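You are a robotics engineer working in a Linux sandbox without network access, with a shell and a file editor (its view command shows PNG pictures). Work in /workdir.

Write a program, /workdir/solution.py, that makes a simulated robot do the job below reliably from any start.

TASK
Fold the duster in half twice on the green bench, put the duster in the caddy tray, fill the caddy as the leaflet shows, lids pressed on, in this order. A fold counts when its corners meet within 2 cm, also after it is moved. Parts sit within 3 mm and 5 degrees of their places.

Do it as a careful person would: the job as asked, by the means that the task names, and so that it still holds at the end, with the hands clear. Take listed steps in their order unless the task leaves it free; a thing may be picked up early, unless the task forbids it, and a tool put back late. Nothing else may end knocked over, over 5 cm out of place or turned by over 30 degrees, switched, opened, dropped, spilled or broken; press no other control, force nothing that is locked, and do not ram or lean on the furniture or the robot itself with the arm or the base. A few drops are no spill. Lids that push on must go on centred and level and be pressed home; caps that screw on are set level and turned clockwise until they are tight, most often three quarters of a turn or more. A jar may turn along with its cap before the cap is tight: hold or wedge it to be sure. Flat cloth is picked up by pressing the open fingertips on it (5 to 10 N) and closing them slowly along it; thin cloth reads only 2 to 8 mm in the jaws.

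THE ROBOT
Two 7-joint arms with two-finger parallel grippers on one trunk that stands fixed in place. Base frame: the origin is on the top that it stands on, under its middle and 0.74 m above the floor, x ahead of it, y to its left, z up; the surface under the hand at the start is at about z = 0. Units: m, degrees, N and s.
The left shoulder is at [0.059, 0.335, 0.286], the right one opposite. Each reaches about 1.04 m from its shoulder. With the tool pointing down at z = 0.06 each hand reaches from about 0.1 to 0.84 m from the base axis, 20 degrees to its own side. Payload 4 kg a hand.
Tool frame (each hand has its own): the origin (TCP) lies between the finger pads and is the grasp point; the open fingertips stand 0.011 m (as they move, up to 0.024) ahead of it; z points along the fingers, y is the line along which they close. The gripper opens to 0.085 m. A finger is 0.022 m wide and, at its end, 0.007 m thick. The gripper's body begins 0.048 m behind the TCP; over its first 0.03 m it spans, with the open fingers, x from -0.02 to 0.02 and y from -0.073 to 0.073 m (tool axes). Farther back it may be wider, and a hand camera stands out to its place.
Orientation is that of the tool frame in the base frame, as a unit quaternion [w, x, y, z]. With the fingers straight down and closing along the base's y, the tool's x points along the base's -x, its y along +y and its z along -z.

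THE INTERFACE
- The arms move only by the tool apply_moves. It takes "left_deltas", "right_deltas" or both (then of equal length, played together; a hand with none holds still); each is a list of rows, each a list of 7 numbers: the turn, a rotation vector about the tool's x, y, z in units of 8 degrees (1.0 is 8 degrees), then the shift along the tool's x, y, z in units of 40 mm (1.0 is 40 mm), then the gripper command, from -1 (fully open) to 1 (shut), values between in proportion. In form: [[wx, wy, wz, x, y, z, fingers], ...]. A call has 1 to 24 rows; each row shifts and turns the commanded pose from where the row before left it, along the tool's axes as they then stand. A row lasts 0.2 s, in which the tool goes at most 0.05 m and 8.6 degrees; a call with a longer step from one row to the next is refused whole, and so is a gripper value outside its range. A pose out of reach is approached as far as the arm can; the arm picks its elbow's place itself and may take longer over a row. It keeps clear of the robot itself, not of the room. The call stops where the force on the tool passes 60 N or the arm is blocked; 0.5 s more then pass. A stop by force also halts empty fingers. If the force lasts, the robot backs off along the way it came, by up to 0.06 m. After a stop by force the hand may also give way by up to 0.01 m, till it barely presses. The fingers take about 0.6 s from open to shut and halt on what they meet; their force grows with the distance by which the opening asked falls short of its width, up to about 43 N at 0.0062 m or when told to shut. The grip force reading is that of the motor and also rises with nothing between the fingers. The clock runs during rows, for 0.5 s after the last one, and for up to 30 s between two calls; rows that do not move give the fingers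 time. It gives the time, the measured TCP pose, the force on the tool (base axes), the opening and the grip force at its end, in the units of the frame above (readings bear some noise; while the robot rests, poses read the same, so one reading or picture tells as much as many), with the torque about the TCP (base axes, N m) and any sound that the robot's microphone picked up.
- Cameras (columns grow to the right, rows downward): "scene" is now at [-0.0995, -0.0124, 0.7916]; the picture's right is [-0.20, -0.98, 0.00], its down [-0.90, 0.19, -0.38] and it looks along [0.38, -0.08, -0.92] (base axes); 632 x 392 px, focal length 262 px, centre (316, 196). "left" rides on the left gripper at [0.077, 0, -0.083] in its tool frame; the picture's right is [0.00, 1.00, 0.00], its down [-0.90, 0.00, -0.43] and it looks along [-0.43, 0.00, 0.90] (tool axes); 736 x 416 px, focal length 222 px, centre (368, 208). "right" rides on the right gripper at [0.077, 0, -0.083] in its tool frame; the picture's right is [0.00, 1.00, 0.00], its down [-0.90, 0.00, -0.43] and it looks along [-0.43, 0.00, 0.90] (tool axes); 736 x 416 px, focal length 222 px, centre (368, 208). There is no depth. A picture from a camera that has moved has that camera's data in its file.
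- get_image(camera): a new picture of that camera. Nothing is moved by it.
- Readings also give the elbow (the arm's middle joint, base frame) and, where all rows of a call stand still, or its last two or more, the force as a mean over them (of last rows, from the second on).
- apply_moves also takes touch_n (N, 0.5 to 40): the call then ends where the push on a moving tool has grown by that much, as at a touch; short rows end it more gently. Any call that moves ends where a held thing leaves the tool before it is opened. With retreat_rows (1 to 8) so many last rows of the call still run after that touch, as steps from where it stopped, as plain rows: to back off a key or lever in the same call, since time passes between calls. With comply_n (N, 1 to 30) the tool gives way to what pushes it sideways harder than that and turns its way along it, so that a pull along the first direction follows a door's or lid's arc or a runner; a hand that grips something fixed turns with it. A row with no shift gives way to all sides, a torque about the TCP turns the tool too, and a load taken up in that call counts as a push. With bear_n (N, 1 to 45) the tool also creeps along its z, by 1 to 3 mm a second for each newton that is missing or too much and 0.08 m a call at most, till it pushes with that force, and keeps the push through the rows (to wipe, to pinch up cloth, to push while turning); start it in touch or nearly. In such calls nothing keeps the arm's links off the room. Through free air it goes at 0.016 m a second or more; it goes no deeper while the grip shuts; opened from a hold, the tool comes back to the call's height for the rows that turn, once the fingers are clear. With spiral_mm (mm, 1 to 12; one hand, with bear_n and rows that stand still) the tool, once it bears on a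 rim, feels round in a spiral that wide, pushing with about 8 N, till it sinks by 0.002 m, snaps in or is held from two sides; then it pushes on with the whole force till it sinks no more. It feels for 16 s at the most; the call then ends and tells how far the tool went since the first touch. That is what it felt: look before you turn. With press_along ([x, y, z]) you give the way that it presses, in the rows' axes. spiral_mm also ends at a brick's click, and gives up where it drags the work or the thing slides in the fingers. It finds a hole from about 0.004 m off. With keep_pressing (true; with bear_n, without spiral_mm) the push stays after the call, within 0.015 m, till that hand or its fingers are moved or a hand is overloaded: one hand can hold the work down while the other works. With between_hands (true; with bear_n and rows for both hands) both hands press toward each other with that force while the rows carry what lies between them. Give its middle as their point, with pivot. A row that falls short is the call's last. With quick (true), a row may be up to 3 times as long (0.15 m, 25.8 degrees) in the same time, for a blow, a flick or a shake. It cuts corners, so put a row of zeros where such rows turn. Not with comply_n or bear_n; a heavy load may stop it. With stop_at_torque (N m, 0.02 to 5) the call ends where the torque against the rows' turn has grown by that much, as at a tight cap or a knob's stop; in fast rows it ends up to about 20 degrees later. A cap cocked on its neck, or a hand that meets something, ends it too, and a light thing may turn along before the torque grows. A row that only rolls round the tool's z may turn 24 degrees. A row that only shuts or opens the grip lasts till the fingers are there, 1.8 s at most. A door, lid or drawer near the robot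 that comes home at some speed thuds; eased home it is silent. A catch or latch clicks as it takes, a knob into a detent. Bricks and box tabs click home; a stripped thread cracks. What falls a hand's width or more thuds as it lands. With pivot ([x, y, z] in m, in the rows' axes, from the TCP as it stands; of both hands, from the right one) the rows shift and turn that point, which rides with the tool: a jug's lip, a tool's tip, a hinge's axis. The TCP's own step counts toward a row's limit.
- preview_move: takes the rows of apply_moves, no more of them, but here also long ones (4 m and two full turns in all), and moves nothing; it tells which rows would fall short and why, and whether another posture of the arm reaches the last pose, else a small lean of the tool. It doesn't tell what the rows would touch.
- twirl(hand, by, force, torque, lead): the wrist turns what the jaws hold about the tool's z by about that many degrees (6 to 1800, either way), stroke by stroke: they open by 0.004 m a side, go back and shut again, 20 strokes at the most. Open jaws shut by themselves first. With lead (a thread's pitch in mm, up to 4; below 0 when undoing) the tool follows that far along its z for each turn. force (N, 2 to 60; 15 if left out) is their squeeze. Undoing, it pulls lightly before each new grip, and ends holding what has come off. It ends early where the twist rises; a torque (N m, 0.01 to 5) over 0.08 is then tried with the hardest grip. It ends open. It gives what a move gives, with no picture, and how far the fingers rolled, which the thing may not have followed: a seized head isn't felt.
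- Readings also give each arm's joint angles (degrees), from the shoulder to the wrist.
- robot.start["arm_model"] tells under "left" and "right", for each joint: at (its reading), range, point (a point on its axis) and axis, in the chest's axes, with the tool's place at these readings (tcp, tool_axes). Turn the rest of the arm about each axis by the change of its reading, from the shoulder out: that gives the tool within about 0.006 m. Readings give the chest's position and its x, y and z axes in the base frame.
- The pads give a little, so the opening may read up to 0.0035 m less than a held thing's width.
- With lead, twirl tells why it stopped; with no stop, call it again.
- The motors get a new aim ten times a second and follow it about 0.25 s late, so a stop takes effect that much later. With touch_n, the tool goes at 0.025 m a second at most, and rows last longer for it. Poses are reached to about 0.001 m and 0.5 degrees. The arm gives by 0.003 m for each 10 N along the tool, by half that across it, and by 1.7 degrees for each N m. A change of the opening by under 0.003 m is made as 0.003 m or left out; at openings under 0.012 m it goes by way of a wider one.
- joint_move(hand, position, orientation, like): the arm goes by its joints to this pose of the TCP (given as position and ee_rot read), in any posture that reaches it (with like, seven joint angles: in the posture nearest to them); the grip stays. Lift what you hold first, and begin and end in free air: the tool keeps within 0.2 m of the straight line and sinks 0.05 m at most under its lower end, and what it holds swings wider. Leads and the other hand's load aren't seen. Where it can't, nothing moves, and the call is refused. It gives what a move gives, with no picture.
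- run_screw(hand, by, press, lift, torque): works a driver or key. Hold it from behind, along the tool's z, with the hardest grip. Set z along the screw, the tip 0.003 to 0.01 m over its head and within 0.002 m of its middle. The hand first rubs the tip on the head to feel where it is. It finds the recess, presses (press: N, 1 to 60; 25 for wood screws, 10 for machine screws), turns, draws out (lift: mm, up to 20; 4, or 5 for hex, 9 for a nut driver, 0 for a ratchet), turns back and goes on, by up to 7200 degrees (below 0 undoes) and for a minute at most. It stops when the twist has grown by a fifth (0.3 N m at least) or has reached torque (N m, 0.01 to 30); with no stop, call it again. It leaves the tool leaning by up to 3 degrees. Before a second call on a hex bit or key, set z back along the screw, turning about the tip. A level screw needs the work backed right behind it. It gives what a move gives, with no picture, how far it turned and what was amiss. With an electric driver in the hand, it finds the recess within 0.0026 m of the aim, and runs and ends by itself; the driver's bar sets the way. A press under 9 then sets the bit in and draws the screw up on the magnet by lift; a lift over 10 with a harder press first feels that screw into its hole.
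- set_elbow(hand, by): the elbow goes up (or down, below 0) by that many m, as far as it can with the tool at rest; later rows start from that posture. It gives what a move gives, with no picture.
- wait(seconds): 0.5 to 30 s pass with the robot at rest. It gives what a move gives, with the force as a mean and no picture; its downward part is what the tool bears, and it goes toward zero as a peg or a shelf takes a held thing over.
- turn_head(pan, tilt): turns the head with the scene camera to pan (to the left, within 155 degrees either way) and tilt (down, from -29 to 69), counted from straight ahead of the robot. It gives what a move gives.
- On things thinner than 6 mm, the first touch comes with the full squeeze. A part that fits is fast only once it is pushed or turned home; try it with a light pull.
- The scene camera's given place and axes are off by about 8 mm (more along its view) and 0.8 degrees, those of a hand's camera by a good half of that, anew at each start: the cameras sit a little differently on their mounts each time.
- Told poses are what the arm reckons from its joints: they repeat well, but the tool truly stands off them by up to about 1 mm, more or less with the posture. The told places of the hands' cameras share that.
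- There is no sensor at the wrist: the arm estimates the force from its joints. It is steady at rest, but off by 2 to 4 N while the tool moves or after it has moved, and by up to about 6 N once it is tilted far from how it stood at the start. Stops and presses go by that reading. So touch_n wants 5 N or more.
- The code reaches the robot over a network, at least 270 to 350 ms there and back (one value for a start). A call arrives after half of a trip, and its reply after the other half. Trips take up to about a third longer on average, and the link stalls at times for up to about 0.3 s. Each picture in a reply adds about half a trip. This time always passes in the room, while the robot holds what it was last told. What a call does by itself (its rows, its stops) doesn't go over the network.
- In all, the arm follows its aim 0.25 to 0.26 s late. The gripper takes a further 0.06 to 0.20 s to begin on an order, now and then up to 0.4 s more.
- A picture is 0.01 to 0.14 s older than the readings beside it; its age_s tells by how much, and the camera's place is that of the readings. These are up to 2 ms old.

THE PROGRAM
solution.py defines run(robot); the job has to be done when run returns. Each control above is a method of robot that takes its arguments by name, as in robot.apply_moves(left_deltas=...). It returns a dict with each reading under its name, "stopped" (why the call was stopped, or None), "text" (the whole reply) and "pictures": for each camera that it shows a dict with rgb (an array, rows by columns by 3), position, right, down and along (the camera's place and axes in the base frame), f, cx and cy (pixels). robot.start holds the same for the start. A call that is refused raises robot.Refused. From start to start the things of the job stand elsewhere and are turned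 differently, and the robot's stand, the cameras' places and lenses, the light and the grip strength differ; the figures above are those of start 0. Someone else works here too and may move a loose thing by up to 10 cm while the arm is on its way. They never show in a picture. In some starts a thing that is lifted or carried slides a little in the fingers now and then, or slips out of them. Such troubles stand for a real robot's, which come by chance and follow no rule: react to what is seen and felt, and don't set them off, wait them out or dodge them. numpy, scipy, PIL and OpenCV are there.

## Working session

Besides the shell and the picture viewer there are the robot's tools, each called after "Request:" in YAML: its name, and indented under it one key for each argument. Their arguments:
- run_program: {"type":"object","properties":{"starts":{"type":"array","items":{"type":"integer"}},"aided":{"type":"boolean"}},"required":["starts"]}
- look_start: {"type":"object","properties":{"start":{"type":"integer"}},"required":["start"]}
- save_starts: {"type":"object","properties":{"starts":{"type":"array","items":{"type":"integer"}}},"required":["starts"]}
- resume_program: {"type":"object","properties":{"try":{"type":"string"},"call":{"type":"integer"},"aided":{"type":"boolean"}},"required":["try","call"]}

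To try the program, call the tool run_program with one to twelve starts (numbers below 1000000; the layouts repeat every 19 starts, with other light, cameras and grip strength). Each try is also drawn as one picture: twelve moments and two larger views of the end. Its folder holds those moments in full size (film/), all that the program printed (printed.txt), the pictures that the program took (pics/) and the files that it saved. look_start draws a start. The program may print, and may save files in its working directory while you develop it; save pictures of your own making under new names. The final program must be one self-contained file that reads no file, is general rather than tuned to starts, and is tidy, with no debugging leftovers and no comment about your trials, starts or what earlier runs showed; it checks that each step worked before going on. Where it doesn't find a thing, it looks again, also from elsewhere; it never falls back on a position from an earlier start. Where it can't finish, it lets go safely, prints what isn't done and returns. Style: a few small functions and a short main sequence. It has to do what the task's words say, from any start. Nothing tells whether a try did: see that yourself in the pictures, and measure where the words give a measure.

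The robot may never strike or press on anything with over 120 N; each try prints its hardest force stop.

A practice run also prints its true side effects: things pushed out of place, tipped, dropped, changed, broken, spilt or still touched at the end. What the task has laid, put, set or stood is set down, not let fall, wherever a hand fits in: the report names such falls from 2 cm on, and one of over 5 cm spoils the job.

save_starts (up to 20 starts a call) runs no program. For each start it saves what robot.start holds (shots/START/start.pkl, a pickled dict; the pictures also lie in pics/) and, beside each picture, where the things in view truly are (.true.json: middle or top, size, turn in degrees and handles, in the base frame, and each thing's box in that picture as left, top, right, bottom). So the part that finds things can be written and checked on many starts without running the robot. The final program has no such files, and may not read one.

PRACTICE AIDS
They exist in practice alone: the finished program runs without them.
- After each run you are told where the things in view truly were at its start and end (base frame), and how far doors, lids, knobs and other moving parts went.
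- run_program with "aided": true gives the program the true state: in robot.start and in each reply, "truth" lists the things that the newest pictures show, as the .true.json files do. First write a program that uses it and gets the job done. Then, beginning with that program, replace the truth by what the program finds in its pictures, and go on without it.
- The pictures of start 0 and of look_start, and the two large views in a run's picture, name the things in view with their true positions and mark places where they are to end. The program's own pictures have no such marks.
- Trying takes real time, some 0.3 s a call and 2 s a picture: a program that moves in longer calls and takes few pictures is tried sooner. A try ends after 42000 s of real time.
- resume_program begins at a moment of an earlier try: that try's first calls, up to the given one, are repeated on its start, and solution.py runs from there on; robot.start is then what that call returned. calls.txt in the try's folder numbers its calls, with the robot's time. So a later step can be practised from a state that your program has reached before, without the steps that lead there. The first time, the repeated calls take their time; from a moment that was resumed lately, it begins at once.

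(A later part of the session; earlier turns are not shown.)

```bash
cd /workdir; cat dev/exp1.py dev/devlib.py dev/off.py dev/build.sh dev/g.py dev/truth_tab.py dev/mont.py
```

```text
def tip(point,R): return pose(np.array(point)-R[:,2]*.0245,R)
def xy0(p,z=0): return np.array([p[0],p[1],z])
def pinch(rig,targets,opening=.035,bear=8,then={}):
    rig.jaws({h:opening for h in targets})
    low={}
    for h,(p,R) in targets.items():
        low[h]=tip(xy0(p,.003+.011*abs(R[2,0])),R)
        rig.travel(h,shifted(low[h],Z*.06),low[h],*then.get(h,[]))
    rig.glide({h:[low[h]] for h in targets},.08)
    g0=1-2*opening/.085
    rows=np.c_[np.zeros((13,6)),[g0,g0,g0,g0,*np.linspace(g0,1,8),1]]
    for h in targets: rig.opening[h]=0
    rig.play({h:rows for h in targets},bear_n=bear)
    for h in targets: info(rig,h,'pinched')
def release(rig,hands,away=np.zeros(3),w=.025):
    rig.jaws({h:w for h in hands},3)
    rig.glide({h:[shifted(rig.tool(h),Z*.03+away),shifted(rig.tool(h),Z*.1+away)] for h in hands},.12)
def overview(rig,c,tag):
    rig.jaws({'left':.085})
    rig.travel('right',pose([c[0]-.05,c[1]+.1,.2],downward(-60,-10)))
    rig.travel('left',pose([c[0]+.03,c[1]+.43,.24],downward(0,-10)))
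    return true_duster(rig,'left',tag)
def run(robot):
    rig=Rig(Spy(robot)); c=np.array(true_things(rig,'care caddy')[0]['centre']); rig.caddy=pose(c)
    try: cloth(rig,c)
    except Trouble as e: log('TROUBLE',e); print('TROUBLE',e)
def cloth(rig,c):
    Ym=c[1]+.43
    rig.glide({h:[pose(xy0(rig.tool(h)[:3,3],.2),downward())] for h in HANDS})
    C=true_duster(rig); m=np.array(true_things(rig,'duster')[0]['centre'])
    b=unit(xy0(m-C[3]))
    yaw=bearing(b)-90
    pinch(rig,{'left':(C[3]+b*.014,downward(yaw))})
    R=downward(yaw)
    rig.glide({'left':[tip(xy0(C[3],.05),R),tip([c[0]+.17,Ym-.04,.07],R)]},.12)
    rig.travel('right',pose([c[0]-.08,Ym-.15,.15],downward(-60,-20)))
    C=true_duster(rig,'right','pulled'); m=np.array(true_things(rig,'duster')[0]['centre'])
    e=unit(xy0(C[3]-C[0])); b=turn(Z,45)@e
    pinch(rig,{'right':(C[0]+b*.016,downward(bearing(e)+180-360*(bearing(e)>-150),-10))})
    look(rig,'right')
    RL,RR=downward(90,-40),downward(-90,-40)
    l,r=rig.tool('left'),rig.tool('right')
    half=.125
    rig.glide({'left':[tip([c[0]+.1,Ym+.07,.15],downward(90,-20)),tip([c[0]+.1,Ym+half,.3],RL)],'right':[tip([c[0]-.02,Ym-.08,.15],downward(-120,-20)),tip([c[0]+.1,Ym-half,.3],RR)]},.12)
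    true_duster(rig,'scene','hang'); info(rig,'left'); info(rig,'right')
    def both(x,z,lean): return {'left':tip([c[0]+x,Ym+half,z],downward(90,lean)),'right':tip([c[0]+x,Ym-half,z],downward(-90,lean))}
    way=[both(.2,.3,-40)]
    rig.glide({h:[w[h] for w in way] for h in HANDS},.08)
    way=[both(.17,.26,-40),both(.04,.12,-40),both(-.1,.012,-35)]
    rig.glide({h:[w[h] for w in way] for h in HANDS},.12)
    true_duster(rig,'scene','laid'); look(rig,'left')
    release(rig,HANDS)
    C=overview(rig,c,'flat')
    if true_things(rig,'duster')[0]['lies_open']<.9: return
    o=np.argsort(C[:,0]); near=sorted(o[:2],key=lambda i:-C[i,1]); far=sorted(o[2:],key=lambda i:-C[i,1])
    e=unit(xy0(C[far[0]]-C[far[1]])); d=unit(xy0(C[near].mean(0)-C[far].mean(0)))
    RL,RR=downward(bearing(e),0),downward(bearing(-e),-15)
    P={'left':C[far[0]]-e*.012+d*.008,'right':C[far[1]]+e*.012+d*.008}
    Q={'left':C[near[0]]-e*.012-d*.012,'right':C[near[1]]+e*.012-d*.012}
    pinch(rig,{'left':(P['left'],RL),'right':(P['right'],RR)},.03)
    true_duster(rig,'left','pinched'); look(rig,'right')
    def arch(p,q,R0,R1,peak):
        s=np.array([.04,.25,.5,.75,.95,1]); hz=np.array([.17,.65,1,.7,.2,0])*peak+np.array([0,0,0,0,.01,.01])
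        Rs=Slerp([0,1],Rotation.from_matrix([R0,R1]))(s).as_matrix()
        return [tip(xy0(p+(q-p)*a,z),R) for a,z,R in zip(s,hz,Rs)]
    rig.glide({'left':arch(P['left'],Q['left'],RL,downward(bearing(e),-30),.12),'right':arch(P['right'],Q['right'],RR,RR,.12)},.1)
    true_duster(rig,'left','over'); look(rig,'right'); log('Q',Q)
    release(rig,HANDS)
    C=overview(rig,c,'fold1')
    log('gaps',norm(C[far]-C[near]))
    Lm=(C[near[0]]+C[far[0]])/2-d*.07; Rm=(C[near[1]]+C[far[1]])/2-d*.07
    R=downward(bearing(e)-90,0)
    pinch(rig,{'left':(Lm-e*.008,R)},.035)
    true_duster(rig,'left','pinched2')
    rig.glide({'left':arch(Lm-e*.008,Rm+e*.012,R,R,.12)},.1)
    true_duster(rig,'left','over2'); log('Q',Rm+e*.012)
    release(rig,['left'])
    C=overview(rig,c,'fold2')
import pickle, time, sys
_T0=time.time()
_LOG=open('log.txt','w') if __name__!='__main__' else sys.stdout
def log(*a):
    print(f'[{time.time()-_T0:5.0f}]',*[np.round(x,4).tolist() if isinstance(x,(np.ndarray,np.floating,float)) else x for x in a],file=_LOG,flush=True)
class Spy:
    def __init__(s,robot):
        s._r=robot; s.start=robot.start; s.Refused=robot.Refused; s.n=0; s.truth=robot.start.get('truth'); s.f=open('calls.pkl','wb'); s.t=0
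        pickle.dump(('start',{},{k:v for k,v in robot.start.items() if k!='pictures'}),s.f)
    def __getattr__(s,n):
        def f(**kw):
            s.n+=1
            r=getattr(s._r,n)(**kw)
            s.t=r.get('time_s',s.t)
            if 'truth' in r and r['pictures']: s.truth=r['truth']
            d={k:v for k,v in r.items() if k!='pictures'}; d['cams']={c:{k:v for k,v in p.items() if k!='rgb'} for c,p in r['pictures'].items()}
            pickle.dump((n,kw,d),s.f); s.f.flush()
            if r.get('stopped') and 'as much' not in r['stopped']: log('  call',s.n,r['stopped'])
            for k,v in r.items():
                if 'sound' in k or 'heard' in k or 'out of reach' in k: log('  call',s.n,k,v)
            return r
        return f
def true_things(rig,name):
    T=rig.robot.truth; T=T['things'] if isinstance(T,dict) else T
    return [t for t in T if t['name']==name]
def true_duster(rig,cam='scene',tag=''):
    rig.robot.get_image(camera=cam); t=true_things(rig,'duster')
    if t:
        C=np.array(t[0]['own_corners']); log(tag,'call',rig.robot.n,'t',rig.robot.t,'duster',t[0]['own_corners'],t[0]['lies_open'],t[0]['top_z']); return C
def info(rig,h,tag=''):
    L=rig.state; log(tag,h,'call',rig.robot.n,'t',L['time_s'],'p',L[h+'_position'],'F',L[h+'_wrist_force'],'w',L[h+'_grip_width'],'g',L[h+'_gripper_force'],'J',L[h+'_joint angles'])
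# offline stand-in for the robot: kinematics only
import pickle,glob,sys,numpy as np
sys.path.insert(0,'/workdir/dev')
def load_src(*extra):
    src=''.join(open(f).read() for f in sorted(glob.glob('/workdir/src/*.py')))+open('/workdir/dev/devlib.py').read()+''.join(open(f).read() for f in extra)
    import types
    m=types.ModuleType('__main__'); ns=m.__dict__; exec(compile(src,'/tmp/all.py','exec'),ns); open('/tmp/all.py','w').write(src); return ns
class Fake:
    class Refused(Exception): pass
    def __init__(s,ns,start):
        s.ns=ns; s.start=pickle.load(open(f'/workdir/shots/{start}/start.pkl','rb')); s.st=dict(s.start); s.t=0; s.n=0
        s.arms={h:ns['Arm'](s.start['arm_model'][h],s.start['chest position']) for h in ('left','right')}
        s.q={h:np.radians(s.start[h+'_joint angles']) for h in s.arms}; s.rig=None; s.verbose=True
    def reply(s):
        st=dict(s.st); st['stopped']=None; s.n+=1
        for h,a in s.arms.items():
            T=a.forward(s.q[h][None])[0][0]; x,y,z,w=s.ns['Rotation'].from_matrix(T[:3,:3]).as_quat()
            st[h+'_position']=T[:3,3].tolist(); st[h+'_ee_rot']=[w,x,y,z]; st[h+'_joint angles']=np.degrees(s.q[h]).round(1).tolist()
        st['time_s']=round(s.t,1); s.st=st; return st
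    def apply_moves(s,left_deltas=None,right_deltas=None,**kw):
        R=s.ns['Rotation']; rows={h:r for h,r in (('left',left_deltas),('right',right_deltas)) if r}
        T={h:s.arms[h].forward(s.q[h][None])[0][0] for h in rows}; n=len(next(iter(rows.values()))); worst={h:[1,99,True] for h in rows}; stop=None
        for i in range(n):
            for h in rows:
                r=np.array(rows[h][i]); assert np.linalg.norm(r[:3])*8<=8.6 and np.linalg.norm(r[3:6])*.04<=.05,r
                T[h]=T[h]@s.ns['pose'](r[3:6]*.04,R.from_rotvec(r[:3]*8,degrees=True).as_matrix())
                q,ok=s.arms[h].solve(T[h],s.q[h][None],12); s.q[h]=q[0]; worst[h][2]&=bool(ok[0]); s.st[h+'_grip_width']=(1-r[6])/2*.085
            s.t+=.2
            if s.rig:
                old=s.rig.state; s.rig.state=s.reply(); s.n-=1
                for h in rows:
                    worst[h][0]=min(worst[h][0],s.rig.clearance(h,s.q[h][None])[0]); worst[h][1]=min(worst[h][1],s.arms[h].slack(s.q[h]))
                s.rig.state=old
            if 'touch_n' in kw and min(t[2,3] for t in T.values())<.026: stop='as much as was asked'; break
        s.t+=.9
        for h,w in worst.items():
            if s.verbose and (w[0]<-.003 or w[1]<0 or not w[2]): print('   !! call',s.n+1,h,'clear',round(w[0],3),'slack',round(w[1],1),'reached',w[2],np.degrees(s.q[h]).round(),T[h][:3,3].round(3))
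        r=s.reply(); r['stopped']=stop; return r
    def joint_move(s,hand,position,orientation,like):
        s.t+=np.abs(np.degrees(s.q[hand])-like).max()/22+.9; s.q[hand]=np.radians(like); return s.reply()
    def wait(s,seconds): s.t+=seconds; return s.reply()
    def turn_head(s,**k): return s.reply()
#!/bin/bash
cd /workdir; cat $(ls src/*.py | grep -v 99_) dev/devlib.py "$@" > solution.py; python3 -m py_compile solution.py
import json,cv2,numpy as np
def load(f):
    p=json.load(open(f[:-4]+'.json')); p={k:np.array(v) if isinstance(v,list) else v for k,v in p.items()}; p['rgb']=cv2.imread(f)[:,:,::-1].copy(); return p
def ray(p,u,v): 
    d=p['along']+p['right']*(u-p['cx'])/p['f']+p['down']*(v-p['cy'])/p['f']; return d/np.linalg.norm(d)
def hit(p,u,v,ax,val):
    d=ray(p,u,v); return p['position']+d*(val-p['position'][ax])/d[ax]
def tri(obs):
    A=np.zeros((3,3));b=np.zeros(3)
    for p,u,v in obs:
        d=ray(p,u,v);M=np.eye(3)-np.outer(d,d);A+=M;b+=M@p['position']
    return np.linalg.solve(A,b)
def proj(p,X):
    v=np.asarray(X)-p['position']; return np.stack([v@p['right'],v@p['down']],-1)/(v@p['along'])[...,None]*p['f']+[p['cx'],p['cy']]
import json,pickle,numpy as np
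def truth(s):
    out=[];seen=set()
    for c in ['scene','left','right']:
        for t in json.load(open(f'shots/{s}/pics/000_{c}.true.json'))['things']:
            key=(t['name'],str(t.get('centre')))
            if key in seen: continue
            seen.add(key); out.append(t)
    return out
if __name__=='__main__':
  for nm in ['care caddy','caddy leaflet','duster','small oil bottle','small cleaner bottle','small cream bottle','polish tin','polish lid','shine brush','polish knob']:
    print(nm)
    for s in range(19):
        T=truth(s)
        c=[t for t in T if t['name']=='care caddy'][0]['centre']
        L=[t for t in T if t['name']==nm]
        if nm=='duster':
            t=L[0]; print(' ',s,t['centre'],'rel',np.round(np.array(t['centre'])-c,3)[:2],t['top_z'],t['lies_open'],t['own_corners'])
        else: print(' ',s,' | '.join(f"{t['centre']} y{t['yaw']:.0f} t{t['tilt']}" for t in L))
import cv2,glob,sys,numpy as np
def mont(files,out,cols=2,scale=1.,rot=False):
    ims=[]
    for f in files:
        im=cv2.imread(f) if isinstance(f,str) else f
        if rot: im=im[::-1,::-1].copy()
        if scale!=1: im=cv2.resize(im,None,fx=scale,fy=scale,interpolation=cv2.INTER_CUBIC if scale>1 else cv2.INTER_AREA)
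        if isinstance(f,str): cv2.putText(im,f.split('/')[-1][:-4],(5,18),0,.55,(0,0,255),2)
        ims.append(im)
    H=max(i.shape[0] for i in ims);W=max(i.shape[1] for i in ims)
    ims=[cv2.copyMakeBorder(i,0,H-i.shape[0],0,W-i.shape[1],0) for i in ims]
    while len(ims)%cols: ims.append(ims[0]*0)
    cv2.imwrite(out,np.vstack([np.hstack(ims[i:i+cols]) for i in range(0,len(ims),cols)]))
if __name__=='__main__':
    mont(sys.argv[5:],sys.argv[1],int(sys.argv[2]),float(sys.argv[3]),int(sys.argv[4]))
```

```bash
cd /workdir; ls runs/008_start0 runs/008_start0/pics runs/008_start0/film; cat runs/008_start0/log.txt; cat runs/008_start1/log.txt runs/008_start5/log.txt; python3 -c "
import json
print(json.dumps(json.load(open('shots/0/pics/000_scene.true.json')))[:5000])"
```

```text
runs/008_start0:
calls.pkl
calls.txt
film
film.png
log.txt
pics
printed.txt
solution.py

runs/008_start0/film:
00_0s.png
01_0s.png
02_2s.png
03_2s.png
04_8s.png
05_8s.png
06_16s.png
07_16s.png
08_21s.png
09_21s.png
10_21s.png
11_21s.png

runs/008_start0/pics:
000_left.json
000_left.png
000_right.json
000_right.png
000_scene.json
000_scene.png
002_scene.json
002_scene.png
011_right.json
011_right.png
[    2]  call 2 t 2.1 duster [[0.29, 0.347, 0.012], [0.268, 0.432, 0.014], [0.429, 0.43, 0.001], [0.409, 0.327, 0.001]] 0.25 0.056
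[   19] pinched left call 6 t 12.3 p [0.4031, 0.3407, 0.0265] F [-0.3, 1.7, 7.2] w 0.0026 g 43.4 J [-13.4, 36.2, -16.4, 125.2, 28.1, 22.5, 128.1]
[   44] pulled call 9 t 18.8 duster [[0.376, 0.256, 0.001], [0.318, 0.442, 0.001], [0.515, 0.376, 0.001], [0.584, 0.281, 0.066]] 0.55 0.075
[   48] TROUBLE the right arm has no clear way to [0.38 0.27 0.09]
[    2]  call 2 t 1.5 duster [[0.322, 0.299, 0.005], [0.308, 0.387, 0.001], [0.439, 0.337, 0.025], [0.438, 0.268, 0.001]] 0.2 0.074
[   23] pinched left call 6 t 12.9 p [0.4327, 0.2803, 0.0259] F [-0.1, 1.4, 6.7] w 0.0023 g 28.6 J [-2.1, 37.7, -13.2, 119.5, 19.5, 24.9, 126.5]
[   47] pulled call 9 t 19.6 duster [[0.337, 0.269, 0.001], [0.33, 0.384, 0.001], [0.55, 0.277, 0.042], [0.536, 0.233, 0.067]] 0.32 0.08
[   53] TROUBLE the right arm has no clear way to [0.35 0.28 0.09]
[    2]  call 2 t 1.7 duster [[0.307, 0.26, 0.001], [0.335, 0.347, 0.01], [0.473, 0.258, 0.001], [0.415, 0.185, 0.001]] 0.25 0.05
[   21] pinched left call 6 t 11.7 p [0.4146, 0.1987, 0.0253] F [-0.4, 1.8, 8.0] w 0.0028 g 37.6 J [-8.6, 45.8, -42.4, 118.5, 53.5, 37.4, 102.2]
[   98] pulled call 12 t 31.2 duster [[0.403, 0.136, 0.001], [0.351, 0.334, 0.001], [0.513, 0.221, 0.001], [0.582, 0.183, 0.066]] 0.46 0.084
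[  104] TROUBLE the right arm has no clear way to [0.41 0.15 0.09]
{"time_s": 0.0, "things": [{"name": "duster", "centre": [0.365, 0.42, 0.017], "corners": [[0.29, 0.347, 0.012], [0.409, 0.327, 0.001], [0.47, 0.46, 0.011], [0.268, 0.432, 0.014]], "top_z": 0.056, "own_corners": [[0.29, 0.347, 0.012], [0.268, 0.432, 0.014], [0.429, 0.43, 0.001], [0.409, 0.327, 0.001]], "lies_open": 0.25, "box": [134, 158, 191, 211]}, {"name": "green bench", "top": [0.375, -0.085, 0.0], "size": [1.21, 0.83], "yaw": 90.0}, {"name": "caddy tray", "top": [0.415, -0.028, 0.018], "size": [0.19, 0.184], "yaw": 90.0}, {"name": "small oil bottle", "centre": [0.147, -0.386, 0.015], "size": [0.03, 0.03, 0.082], "yaw": -90.0, "tilt": 90, "foot_top_z": [-0.002, 0.032], "box": [405, 187, 415, 202]}, {"name": "small cleaner bottle", "centre": [0.269, -0.431, 0.015], "size": [0.03, 0.03, 0.082], "yaw": 180.0, "tilt": 90, "foot_top_z": [-0.002, 0.032], "box": [401, 161, 427, 172]}, {"name": "small cream bottle", "centre": [0.278, -0.203, 0.053], "size": [0.03, 0.03, 0.082], "yaw": 119.0, "tilt": 0, "foot_top_z": [0.012, 0.094], "box": [344, 160, 355, 179]}, {"name": "polish tin", "centre": [0.195, 0.052, 0.022], "size": [0.05, 0.05, 0.027], "yaw": -177.0, "tilt": 24, "foot_top_z": [-0.001, 0.045], "box": [268, 202, 285, 219]}, {"name": "polish tin", "centre": [0.272, -0.048, 0.026], "size": [0.05, 0.05, 0.027], "yaw": 83.0, "tilt": 0, "foot_top_z": [0.012, 0.039], "box": [296, 174, 311, 191]}, {"name": "shine brush", "centre": [0.187, -0.301, 0.023], "size": [0.08, 0.028, 0.031], "yaw": 127.0, "tilt": 15, "foot_top_z": [-0.001, 0.047], "box": [374, 181, 397, 204]}, {"name": "polish knob", "centre": [0.357, -0.447, 0.014], "size": [0.03, 0.03, 0.046], "yaw": -37.0, "tilt": 97, "foot_top_z": [-0.006, 0.033],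 "box": [402, 140, 418, 149]}, {"name": "polish lid", "centre": [0.466, -0.357, 0.017], "size": [0.055, 0.055, 0.01], "yaw": 21.0, "tilt": 0, "foot_top_z": [0.012, 0.022], "box": [370, 116, 385, 130]}, {"name": "polish lid", "centre": [0.201, -0.122, 0.016], "size": [0.055, 0.055, 0.01], "yaw": -10.0, "tilt": 24, "foot_top_z": [-0.002, 0.033], "box": [321, 191, 339, 208]}, {"name": "care caddy", "centre": [0.415, -0.107, 0.026], "size": [0.36, 0.196, 0.028], "yaw": -90.0, "tilt": 0, "foot_top_z": [0.012, 0.04], "box": [258, 114, 370, 179]}, {"name": "caddy board", "centre": [0.365, -0.155, 0.006], "size": [0.47, 0.32, 0.012], "yaw": -90.0, "tilt": 0, "foot_top_z": [0.0, 0.012], "box": [258, 110, 408, 208]}, {"name": "caddy leaflet", "centre": [0.664, -0.065, 0.133], "size": [0.42, 0.193, 0.265], "yaw": -93.0, "tilt": 0, "foot_top_z": [0.0, 0.265], "box": [214, 18, 348, 122]}]}
```

View /workdir/start0/pics/000_scene.png

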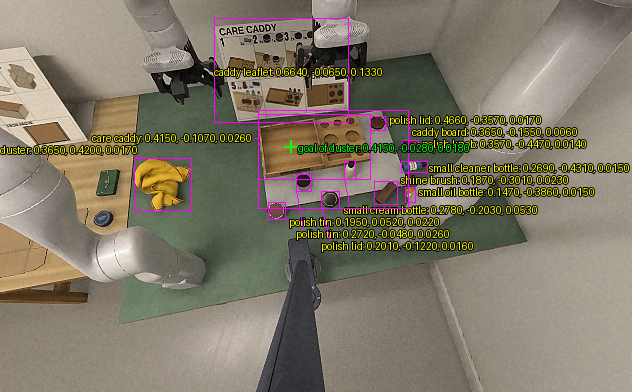

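```bash
cd /workdir; python3 dev/mont.py v/a.png 2 1 0 runs/008_start0/pics/011_right.png runs/008_start1/pics/011_right.png runs/008_start5/pics/0*_right.png; ls runs/008_start5/pics; cat runs/008_start0/calls.txt
```

```text
000_left.json
000_left.png
000_right.json
000_right.png
000_scene.json
000_scene.png
002_scene.json
002_scene.png
016_right.json
016_right.png
1 2.1 s apply_moves
2 2.4 s get_image
3 4.0 s apply_moves
4 6.4 s apply_moves
5 8.5 s apply_moves
6 12.3 s apply_moves
7 15.7 s apply_moves
8 18.8 s apply_moves
9 19.1 s get_image
10 20.8 s apply_moves
```

View /workdir/v/a.png

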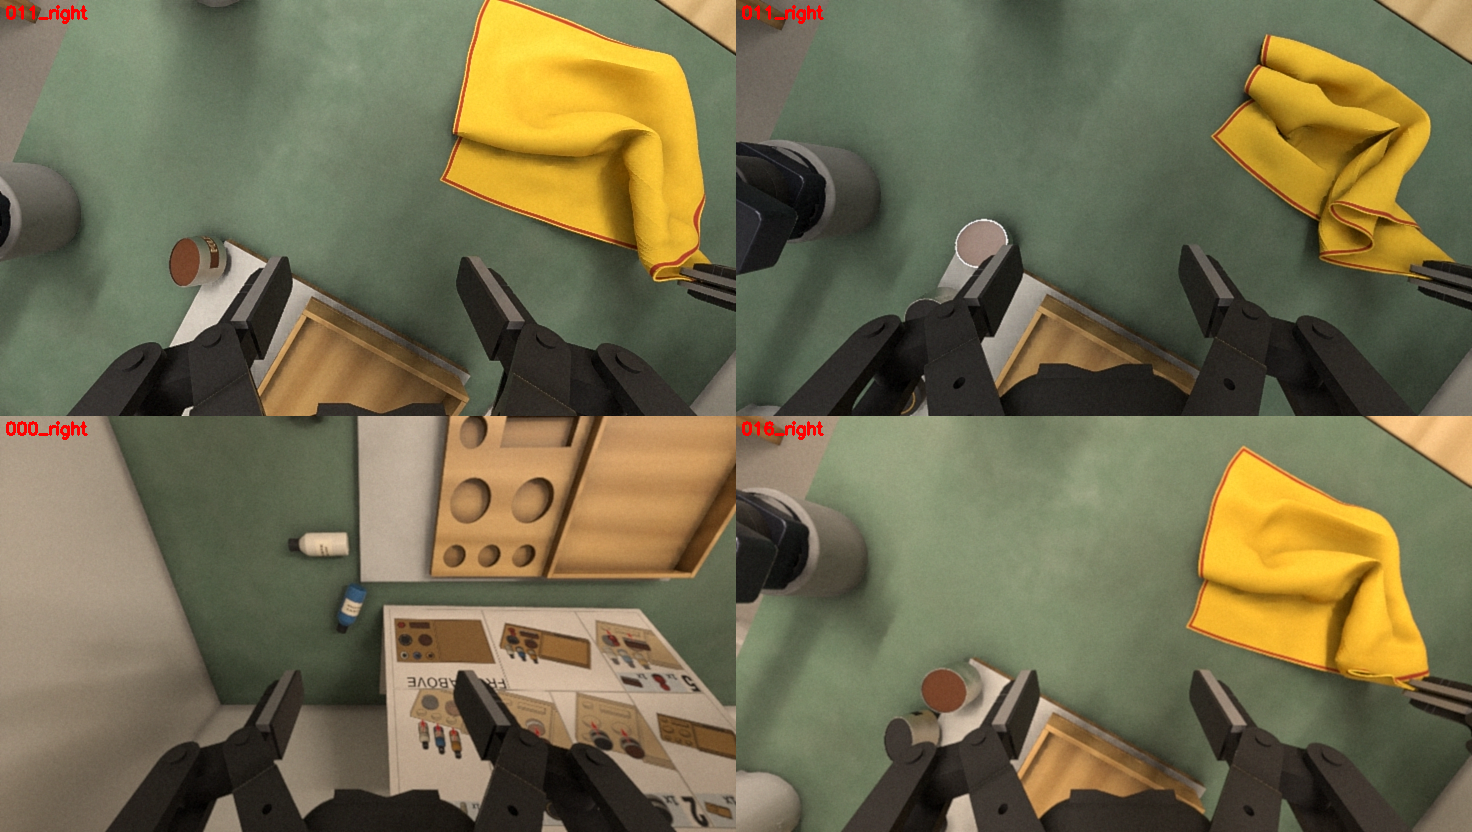

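```bash
cd /workdir; cat > dev/exp2.py <<'EOF'
def tip(point,R): return pose(np.array(point)-R[:,2]*.0245,R)
def xy0(p,z=0): return np.array([p[0],p[1],z])
def near_yaw(yaw,ref): return ref+(yaw-ref+90)%180-90
def pinch(rig,targets,opening=.035,bear=8,then={}):
    rig.jaws({h:opening for h in targets})
    low={}
    for h,(p,R) in targets.items():
        low[h]=tip(xy0(p,.003+.011*abs(R[2,0])),R)
        rig.travel(h,shifted(low[h],Z*.06),low[h],*then.get(h,[]))
    rig.glide({h:[low[h]] for h in targets},.08)
    g0=1-2*opening/.085
    rows=np.c_[np.zeros((13,6)),[g0,g0,g0,g0,*np.linspace(g0,1,8),1]]
    for h in targets: rig.opening[h]=0
    rig.play({h:rows for h in targets},bear_n=bear)
    for h in targets: info(rig,h,'pinched')
def release(rig,hands,away={},w=.025):
    rig.jaws({h:w for h in hands},3)
    rig.glide({h:[shifted(rig.tool(h),Z*.03+away.get(h,0)),shifted(rig.tool(h),Z*.1+away.get(h,0))] for h in hands},.12)
def overview(rig,c,tag):
    rig.jaws({'left':.085})
    rig.travel('right',pose([c[0]-.05,c[1]+.1,.2],downward(-60,-10)))
    rig.travel('left',pose([c[0]+.03,c[1]+.43,.24],downward(0,-10)))
    return true_duster(rig,'left',tag)
def run(robot):
    rig=Rig(Spy(robot)); c=np.array(true_things(rig,'care caddy')[0]['centre']); rig.caddy=pose(c)
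    if hasattr(robot,'rig'): robot.rig=rig
    try: cloth(rig,c)
    except Trouble as e: log('TROUBLE',e); print('TROUBLE',e)
def cloth(rig,c):
    Ym=c[1]+.43
    rig.glide({'left':[pose([c[0]-.05,Ym+.12,.22],downward(60,-10))],'right':[pose(xy0(rig.tool('right')[:3,3],.2),downward())]})
    C=true_duster(rig); m=np.array(true_things(rig,'duster')[0]['centre'])
    b=unit(xy0(m-C[3]))
    yaw=near_yaw(bearing(b)-90,35)
    R=downward(yaw,25)
    RL,RR=downward(90,-40),downward(-90,-40)
    half=.125
    pull=[tip(xy0(C[3],.05),R),tip([c[0]+.17,Ym-.10,.07],downward(yaw-20,20))]
    up=[tip([c[0]+.12,Ym-.11,.17],downward(-45,-15)),tip([c[0]+.1,Ym-half,.3],RR)]
    pinch(rig,{'right':(C[3]+b*.014,R)},then={'right':pull+up})
    rig.glide({'right':pull},.12)
    rig.travel('left',pose([c[0]-.03,Ym+.0,.15],downward(120,-10)))
    C=true_duster(rig,'left','pulled'); m=np.array(true_things(rig,'duster')[0]['centre'])
    e=unit(xy0(C[3]-C[0])); b=turn(Z,45)@e
    pinch(rig,{'left':(C[0]+b*.016,downward(bearing(b)+90,-5))})
    look(rig,'left')
    rig.glide({'left':[tip([c[0]-.0,Ym+.08,.17],downward(110,-20)),tip([c[0]+.1,Ym+half,.3],RL)],'right':up},.12)
    true_duster(rig,'scene','hang'); info(rig,'left'); info(rig,'right')
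    def both(x,z,lean,t=0): return {'left':tip([c[0]+x,Ym+half,z],downward(90-t,lean)),'right':tip([c[0]+x,Ym-half,z],downward(-90+t,lean))}
    way=[both(.2,.3,-40)]
    rig.glide({h:[w[h] for w in way] for h in HANDS},.08)
    way=[both(.17,.26,-40),both(.04,.12,-40),both(-.1,.012,-35,20)]
    rig.glide({h:[w[h] for w in way] for h in HANDS},.12)
    true_duster(rig,'scene','laid'); look(rig,'left')
    release(rig,HANDS)
    C=overview(rig,c,'flat')
    if true_things(rig,'duster')[0]['lies_open']<.9: return
    o=np.argsort(C[:,0]); near=sorted(o[:2],key=lambda i:-C[i,1]); far=sorted(o[2:],key=lambda i:-C[i,1])
    e=unit(xy0(C[far[0]]-C[far[1]])); d=unit(xy0(C[near].mean(0)-C[far].mean(0)))
    RL,RR=downward(bearing(e),0),downward(bearing(-e),-15)
    P={'left':C[far[0]]-e*.012+d*.008,'right':C[far[1]]+e*.012+d*.008}
    Q={'left':C[near[0]]-e*.012-d*.012,'right':C[near[1]]+e*.012-d*.012}
    pinch(rig,{'left':(P['left'],RL),'right':(P['right'],RR)},.03)
    true_duster(rig,'left','pinched'); look(rig,'right')
    def arch(p,q,R0,R1,peak):
        s=np.array([.04,.25,.5,.75,.95,1]); hz=np.array([.17,.65,1,.7,.2,0])*peak+np.array([0,0,0,0,.01,.01])
        Rs=Slerp([0,1],Rotation.from_matrix([R0,R1]))(s).as_matrix()
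        return [tip(xy0(p+(q-p)*a,z),R) for a,z,R in zip(s,hz,Rs)]
    rig.glide({'left':arch(P['left'],Q['left'],RL,downward(bearing(e),-30),.12),'right':arch(P['right'],Q['right'],RR,RR,.12)},.1)
    true_duster(rig,'left','over'); look(rig,'right'); log('Q',Q)
    release(rig,HANDS)
    C=overview(rig,c,'fold1')
    log('gaps',norm(C[far]-C[near]))
    Lm=(C[near[0]]+C[far[0]])/2-d*.07; Rm=(C[near[1]]+C[far[1]])/2-d*.07
    R=downward(bearing(e)-90,0)
    pinch(rig,{'left':(Lm-e*.008,R)},.035)
    true_duster(rig,'left','pinched2')
    rig.glide({'left':arch(Lm-e*.008,Rm+e*.012,R,R,.12)},.1)
    true_duster(rig,'left','over2'); log('Q',Rm+e*.012)
    release(rig,['left'])
    C=overview(rig,c,'fold2')
EOF
cat > dev/t_exp2.py <<'EOF'
import sys; sys.path.insert(0,'/workdir/dev')
from off import *; from truth_tab import truth
for s in map(int,sys.argv[1:]):
    ns=load_src('/workdir/dev/exp2.py'); f=Fake(ns,s); T=truth(s); f.start['truth']=T
    c=np.array([t for t in T if t['name']=='care caddy'][0]['centre']); D=[t for t in T if t['name']=='duster'][0]; Ym=c[1]+.43
    ns['look']=lambda *a:None; ns['info']=lambda *a:None
    def td(rig,cam='scene',tag=''):
        D['lies_open']=1
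        if tag=='pulled': return np.array([[c[0]-.04,Ym-.09,0],[0,0,0],[0,0,0],[c[0]+.17,Ym-.1,0]])
        if tag=='flat': return np.array([[c[0]+x,Ym+y,0] for x,y in((-.1,.14),(.18,.14),(.18,-.14),(-.1,-.14))])
        if tag=='fold1': return np.array([[c[0]+x,Ym+y,0] for x,y in((-.1,.14),(-.1,.14),(-.1,-.14),(-.1,-.14))])
        return np.array(D['own_corners'])
    ns['true_duster']=td
    print('start',s,c); ns['run'](f); print('  t',f.t,f.n)
EOF
time python3 dev/t_exp2.py 0 1 5 2 3; rm -f calls.pkl
```

```text
start 0 [ 0.415 -0.107  0.026]
[    0] TROUBLE the right arm has no clear way to [0.39 0.34 0.09]
TROUBLE the right arm has no clear way to [0.39 0.34 0.09]
  t 4.800000000000001 2
start 1 [ 0.365 -0.157  0.026]
[    0] TROUBLE the left arm has no clear way to [0.34 0.27 0.15]
TROUBLE the left arm has no clear way to [0.34 0.27 0.15]
  t 18.19999999999998 6
start 5 [ 0.415 -0.207  0.026]
   !! call 1 left clear -0.005 slack 27.1 reached True [-56.  19. -58. 112.   8.  63. 115.] [0.366 0.343 0.22 ]
[    0] TROUBLE the left arm has no clear way to [0.38 0.22 0.15]
TROUBLE the left arm has no clear way to [0.38 0.22 0.15]
  t 26.04995797993877 7
start 2 [ 0.415 -0.207  0.026]
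[    0] TROUBLE the left arm has no clear way to [0.39 0.15 0.09]
TROUBLE the left arm has no clear way to [0.39 0.15 0.09]
  t 25.537087984233192 9
start 3 [ 0.365 -0.157  0.026]
[    0] TROUBLE the left arm has no clear way to [0.34 0.2  0.09]
TROUBLE the left arm has no clear way to [0.34 0.2  0.09]
  t 25.528181888757974 9
real	0m1.884s
user	0m1.727s
sys	0m0.144s
```

```bash
cd /workdir; cat > dev/why.py <<'EOF'
def why(rig,hand,frames):
    arm=rig.arms[hand]
    for k,f in enumerate(frames):
        q=arm.postures(f)
        if not len(q): log('  frame',k,'no IK'); continue
        centres,radii=rig.body(hand,q); other=HANDS[hand=='left']
        o,orad=rig.body(other,rig.joints(other)[None])
        room=(room_distance(centres,rig.caddy[:3,3])-radii); 
        D=norm(centres[:,:,None]-o[0][None,None])-radii[None,:,None]-orad[None,None]
        i=np.argmax(np.minimum(rig.clearance(hand,q),arm.slack(q)/300))
        a,b=np.unravel_index(D[i].argmin(),D[i].shape)
        log('  frame',k,f[:3,3],'n',len(q),'clear',rig.clearance(hand,q)[i],'slack',arm.slack(q)[i],'room',room[i].min(),int(room[i].argmin()),'other',D[i].min(),int(a),int(b),centres[i,a],o[0,b],np.degrees(q[i]).round())
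_travel=Rig.travel
def _tr(self,hand,*frames,**k):
    try: return _travel(self,hand,*frames,**k)
    except Trouble:
        why(self,hand,frames); raise
Rig.travel=_tr
EOF
sed -i "s#load_src('/workdir/dev/exp2.py')#load_src('/workdir/dev/why.py','/workdir/dev/exp2.py')#" dev/t_exp2.py; python3 dev/t_exp2.py 0 1 2; rm -f calls.pkl
```

```text
start 0 [ 0.415 -0.107  0.026]
[    0]   frame 0 [0.3937, 0.3352, 0.0899] n 38 clear 0.011 slack 32.1558 room 0.0147 5 other 0.021 17 46 [0.3076, 0.2943, 0.2945] [0.34, 0.3794, 0.3233] [79.0, 60.0, 21.0, 56.0, -1.0, 47.0, 135.0]
[    0]   frame 1 [0.3937, 0.3352, 0.0299] n 37 clear 0.0056 slack 38.7689 room 0.0056 22 other 0.0397 15 46 [0.2861, 0.2843, 0.285] [0.34, 0.3794, 0.3233] [60.0, 66.0, -26.0, 57.0, -126.0, -52.0, -75.0]
[    0]   frame 2 [0.3996, 0.3226, 0.0722] n 38 clear 0.026 slack 39.3891 room 0.0393 5 other 0.036 16 46 [0.3029, 0.2766, 0.3022] [0.34, 0.3794, 0.3233] [74.0, 59.0, 10.0, 60.0, 13.0, 44.0, 128.0]
[    0]   frame 3 [0.5767, 0.2222, 0.093] n 40 clear 0.0122 slack 22.8668 room 0.0122 42 other 0.137 14 45 [0.4714, 0.2122, 0.3839] [0.379, 0.4107, 0.3862] [42.0, 68.0, -37.0, 41.0, 53.0, 69.0, 114.0]
[    0]   frame 4 no IK
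[    0]   frame 5 [0.515, 0.1823, 0.3188] n 47 clear 0.0543 slack 23.6397 room 0.0543 14 other 0.2017 46 45 [0.505, 0.1895, 0.4423] [0.379, 0.4107, 0.3862] [66.0, 49.0, 72.0, 69.0, -86.0, 88.0, 87.0]
[    0] TROUBLE the right arm has no clear way to [0.39 0.34 0.09]
TROUBLE the right arm has no clear way to [0.39 0.34 0.09]
  t 4.800000000000001 2
start 1 [ 0.365 -0.157  0.026]
[    0]   frame 0 [0.335, 0.273, 0.15] n 46 clear -0.008 slack 8.3784 room 0.1379 21 other 0.002 46 32 [0.3777, 0.219, 0.2534] [0.4223, 0.1876, 0.226] [-31.0, 11.0, -37.0, 134.0, -3.0, 32.0, 57.0]
[    0] TROUBLE the left arm has no clear way to [0.34 0.27 0.15]
TROUBLE the left arm has no clear way to [0.34 0.27 0.15]
  t 18.19999999999998 6
start 2 [ 0.415 -0.207  0.026]
[    0]   frame 0 [0.3854, 0.1453, 0.0884] n 50 clear -0.0185 slack 19.4123 room 0.0648 21 other -0.0085 46 33 [0.4445, 0.0952, 0.1854] [0.47, 0.0908, 0.148] [32.0, 26.0, 5.0, 123.0, -9.0, 27.0, 28.0]
[    0]   frame 1 [0.3854, 0.1453, 0.0284] n 50 clear -0.0296 slack -8.0 room 0.0048 21 other -0.0196 46 33 [0.4445, 0.0952, 0.1254] [0.47, 0.0908, 0.148] [21.0, 35.0, -10.0, 125.0, -165.0, -16.0, -175.0]
[    0] TROUBLE the left arm has no clear way to [0.39 0.15 0.09]
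TROUBLE the left arm has no clear way to [0.39 0.15 0.09]
  t 25.537087984233192 9
```

```bash
cd /workdir; python3 - <<'EOF'
s=open('dev/exp2.py').read()
a=s.index("    rig.glide({'left':[pose([c[0]-.05"); b=s.index("    release(rig,HANDS)\n    C=overview(rig,c,'flat')")
new='''    rig.glide({h:[pose(xy0(rig.tool(h)[:3,3],.2),downward())] for h in HANDS})
    C=true_duster(rig); m=np.array(true_things(rig,'duster')[0]['centre'])
    b=unit(xy0(m-C[3]))
    yaw=near_yaw(bearing(b)-90,35)
    R=downward(yaw,0)
    RL,RR=downward(90,-40),downward(-90,-40)
    half=.125
    pull=[tip(xy0(C[3],.04),R),tip([c[0]+.12,Ym-.02,.06],downward(yaw+10,-10)),tip([c[0]+.17,Ym+.06,.07],downward(70,-25))]
    up=[tip([c[0]+.08,Ym+.11,.17],downward(80,-35)),tip([c[0]-.04,Ym+half,.31],RL)]
    pinch(rig,{'left':(C[3]+b*.014,R)},then={'left':pull+up})
    rig.glide({'left':pull},.12)
    rig.travel('right',pose([c[0]-.0,Ym-.13,.15],downward(-140,-20)))
    C=true_duster(rig,'right','pulled'); m=np.array(true_things(rig,'duster')[0]['centre'])
    e=unit(xy0(C[3]-C[0])); b=turn(Z,45)@e
    y0=near_yaw(bearing(b)+90,-180)
    for dy,lean in ((0,-10),(20,-20),(40,-25)):
        upr=[tip([c[0]+.0,Ym-.08,.17],downward((y0+dy-90)/2,-30)),tip([c[0]-.04,Ym-half,.31],RR)]
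        try:
            pinch(rig,{'right':(C[0]+b*.016,downward(y0+dy,lean))}); break
        except Trouble as t: log('cand',dy,t)
    look(rig,'right')
    rig.glide({'left':up,'right':upr},.12)
    true_duster(rig,'scene','hang'); info(rig,'left'); info(rig,'right')
    def both(x,z,lean,t=0): return {'left':tip([c[0]+x,Ym+half,z],downward(90+t,lean)),'right':tip([c[0]+x,Ym-half,z],downward(-90-t,lean))}
    way=[both(-.12,.31,-40)]
    rig.glide({h:[w[h] for w in way] for h in HANDS},.08)
    way=[both(-.1,.26,-40),both(.03,.12,-40),both(.17,.012,-30,15)]
    rig.glide({h:[w[h] for w in way] for h in HANDS},.12)
    true_duster(rig,'scene','laid'); look(rig,'left')
'''
open('dev/exp2.py','w').write(s[:a]+new+s[b:])
s=open('dev/t_exp2.py').read()
s=s.replace("[[c[0]-.04,Ym-.09,0],[0,0,0],[0,0,0],[c[0]+.17,Ym-.1,0]]","[[c[0]-.0,Ym-.06,0],[0,0,0],[0,0,0],[c[0]+.17,Ym+.06,0]]")
open('dev/t_exp2.py','w').write(s)
EOF
python3 dev/t_exp2.py 0 1 2 5; rm -f calls.pkl
```

```text
start 0 [ 0.415 -0.107  0.026]
   !! call 14 right clear -0.048 slack 39.7 reached True [ 34.  60.  -6.  70. -27.  30.  60.] [0.582 0.186 0.033]
   !! call 15 right clear -0.047 slack 51.8 reached True [ 34.  60.  -6.  70. -27.  30.  60.] [0.582 0.186 0.033]
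   !! call 16 right clear -0.047 slack 48.8 reached True [ 36.  51.  -2.  67. -26.  40.  54.] [0.582 0.186 0.133]
[    0]   frame 0 [0.587, 0.1887, 0.0895] n 47 clear -0.0145 slack 22.1158 room -0.0145 31 other 0.0663 46 33 [0.577, 0.2475, 0.1984] [0.5769, 0.3659, 0.1771] [48.0, 66.0, 28.0, 40.0, -40.0, 71.0, 64.0]
[    0]   frame 1 [0.587, 0.1887, 0.0295] n 46 clear -0.0353 slack -8.0 room -0.0353 47 other 0.0706 46 33 [0.577, 0.2475, 0.1384] [0.5769, 0.3659, 0.1771] [37.0, 69.0, -8.0, 42.0, 175.0, -60.0, -127.0]
[    0] TROUBLE the right arm has no clear way to [0.59 0.19 0.09]
TROUBLE the right arm has no clear way to [0.59 0.19 0.09]
  t 61.700000000000216 21
start 1 [ 0.365 -0.157  0.026]
   !! call 14 right clear -0.048 slack 28.3 reached True [ 16.  59. -36.  87.  30.  19.  18.] [0.532 0.136 0.033]
   !! call 15 right clear -0.047 slack 55.4 reached True [ 16.  59. -36.  87.  30.  19.  18.] [0.532 0.136 0.033]
   !! call 16 right clear -0.047 slack 55.4 reached True [ 13.  51. -42.  84.  26.  31.  19.] [0.532 0.136 0.133]
[    0]   frame 0 [0.537, 0.1387, 0.0895] n 47 clear -0.0145 slack 47.3042 room -0.0145 31 other 0.0658 33 46 [0.547, 0.1975, 0.1984] [0.5471, 0.3154, 0.1774] [49.0, 54.0, 21.0, 65.0, -35.0, 58.0, 71.0]
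[    0]   frame 1 [0.537, 0.1387, 0.0295] n 46 clear -0.0353 slack -8.0 room -0.0353 47 other 0.0702 33 46 [0.547, 0.1975, 0.1384] [0.5471, 0.3154, 0.1774] [35.0, 59.0, -9.0, 66.0, 175.0, -46.0, -126.0]
[    0] TROUBLE the right arm has no clear way to [0.54 0.14 0.09]
TROUBLE the right arm has no clear way to [0.54 0.14 0.09]
  t 60.10000000000019 21
start 2 [ 0.415 -0.207  0.026]
   !! call 15 right clear -0.048 slack 28.0 reached True [ 20.  55. -16.  84. -23.  23.  68.] [0.582 0.086 0.033]
   !! call 16 right clear -0.047 slack 58.4 reached True [ 20.  55. -16.  84. -23.  23.  68.] [0.582 0.086 0.033]
   !! call 17 right clear -0.047 slack 58.4 reached True [ 22.  46. -12.  81. -22.  35.  62.] [0.582 0.086 0.133]
[    0]   frame 0 [0.587, 0.0887, 0.0895] n 47 clear -0.0145 slack 43.4306 room -0.0145 31 other 0.0662 33 46 [0.597, 0.1475, 0.1984] [0.5972, 0.2658, 0.1773] [34.0, 55.0, 4.0, 61.0, -19.0, 57.0, 67.0]
[    1]   frame 1 [0.587, 0.0887, 0.0295] n 46 clear -0.0353 slack -8.0 room -0.0353 47 other 0.0706 33 46 [0.597, 0.1475, 0.1384] [0.5972, 0.2658, 0.1773] [28.0, 60.0, -10.0, 63.0, 175.0, -49.0, -120.0]
[    1] TROUBLE the right arm has no clear way to [0.59 0.09 0.09]
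TROUBLE the right arm has no clear way to [0.59 0.09 0.09]
  t 64.6868832247026 22
start 5 [ 0.415 -0.207  0.026]
   !! call 15 right clear -0.048 slack 28.5 reached True [  6.  63. -43.  83.  35.  25.  22.] [0.582 0.086 0.033]
   !! call 16 right clear -0.047 slack 58.2 reached True [  6.  63. -43.  83.  35.  25.  22.] [0.582 0.086 0.033]
   !! call 17 right clear -0.047 slack 58.8 reached True [  4.  55. -50.  80.  31.  36.  24.] [0.582 0.086 0.133]
[    0]   frame 0 [0.587, 0.0887, 0.0895] n 47 clear -0.0145 slack 42.9577 room -0.0145 31 other 0.0657 33 46 [0.597, 0.1475, 0.1984] [0.5969, 0.2654, 0.1779] [27.0, 56.0, -13.0, 61.0, -2.0, 56.0, 58.0]
[    0]   frame 1 [0.587, 0.0887, 0.0295] n 46 clear -0.0353 slack -8.0 room -0.0353 47 other 0.0704 33 46 [0.597, 0.1475, 0.1384] [0.5969, 0.2654, 0.1779] [28.0, 60.0, -10.0, 63.0, 175.0, -49.0, -120.0]
[    0] TROUBLE the right arm has no clear way to [0.59 0.09 0.09]
TROUBLE the right arm has no clear way to [0.59 0.09 0.09]
  t 62.70181831192216 22
```

```bash
cd /workdir; python3 - <<'EOF'
import sys; sys.path.insert(0,'dev')
from truth_tab import *
for s in range(19):
    T=truth(s); c=np.array([t for t in T if t['name']=='care caddy'][0]['centre']); L=[t for t in T if t['name']=='caddy leaflet'][0]; D=[t for t in T if t['name']=='duster'][0]
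    a=np.radians(L['yaw']); u=np.array([np.cos(a),np.sin(a)]); v=np.array([-u[1],u[0]]); p=np.array(L['centre'][:2])-c[:2]
    print(s,c[:2],'leaflet front-left',(p-u*.21-v*.0965).round(3),'back-left',(p-u*.21+v*.0965).round(3),'front-right',(p+u*.21-v*.0965).round(3),'c3',np.round(np.array(D['own_corners'][3])-[*c[:2],0],3))
EOF
```

```text
0 [ 0.415 -0.107] leaflet front-left [0.164 0.257] back-left [0.356 0.247] front-right [ 0.142 -0.163] c3 [-0.006  0.434  0.001]
1 [ 0.365 -0.157] leaflet front-left [0.131 0.108] back-left [0.324 0.108] front-right [ 0.131 -0.312] c3 [0.073 0.425 0.001]
2 [ 0.415 -0.207] leaflet front-left [0.133 0.17 ] back-left [0.326 0.174] front-right [ 0.14 -0.25] c3 [0.037 0.43  0.001]
3 [ 0.365 -0.157] leaflet front-left [0.151 0.238] back-left [0.344 0.242] front-right [ 0.158 -0.182] c3 [0.038 0.445 0.001]
4 [ 0.415 -0.157] leaflet front-left [0.142 0.217] back-left [0.335 0.223] front-right [ 0.157 -0.203] c3 [0.018 0.408 0.001]
5 [ 0.415 -0.207] leaflet front-left [0.158 0.175] back-left [0.351 0.171] front-right [ 0.151 -0.245] c3 [0.    0.392 0.001]
6 [ 0.415 -0.207] leaflet front-left [0.137 0.232] back-left [0.33  0.236] front-right [ 0.144 -0.188] c3 [0.011 0.444 0.001]
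7 [ 0.415 -0.107] leaflet front-left [0.144 0.238] back-left [0.337 0.232] front-right [ 0.129 -0.182] c3 [0.03  0.371 0.001]
8 [ 0.415 -0.207] leaflet front-left [0.164 0.229] back-left [0.357 0.229] front-right [ 0.164 -0.191] c3 [-0.066  0.441  0.001]
9 [ 0.365 -0.157] leaflet front-left [0.144 0.173] back-left [0.337 0.179] front-right [ 0.159 -0.247] c3 [0.081 0.447 0.001]
10 [ 0.415 -0.107] leaflet front-left [0.131 0.171] back-left [0.323 0.188] front-right [ 0.167 -0.248] c3 [0.055 0.42  0.001]
11 [ 0.365 -0.157] leaflet front-left [0.13  0.233] back-left [0.322 0.25 ] front-right [ 0.166 -0.186] c3 [0.022 0.385 0.001]
12 [ 0.415 -0.207] leaflet front-left [0.13  0.218] back-left [0.323 0.224] front-right [ 0.145 -0.202] c3 [0.04  0.419 0.001]
13 [ 0.415 -0.107] leaflet front-left [0.135 0.141] back-left [0.328 0.145] front-right [ 0.142 -0.279] c3 [0.066 0.424 0.001]
14 [ 0.415 -0.207] leaflet front-left [0.167 0.26 ] back-left [0.36  0.254] front-right [ 0.152 -0.16 ] c3 [0.053 0.434 0.001]
15 [ 0.415 -0.207] leaflet front-left [0.139 0.243] back-left [0.332 0.247] front-right [ 0.146 -0.177] c3 [-0.005  0.365  0.001]
16 [ 0.415 -0.107] leaflet front-left [0.141 0.217] back-left [0.333 0.227] front-right [ 0.163 -0.203] c3 [-0.002  0.412  0.001]
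17 [ 0.365 -0.157] leaflet front-left [0.133 0.244] back-left [0.325 0.261] front-right [ 0.169 -0.175] c3 [-0.05   0.392  0.001]
18 [ 0.415 -0.157] leaflet front-left [0.149 0.159] back-left [0.341 0.169] front-right [ 0.171 -0.261] c3 [-0.02   0.417  0.001]
```

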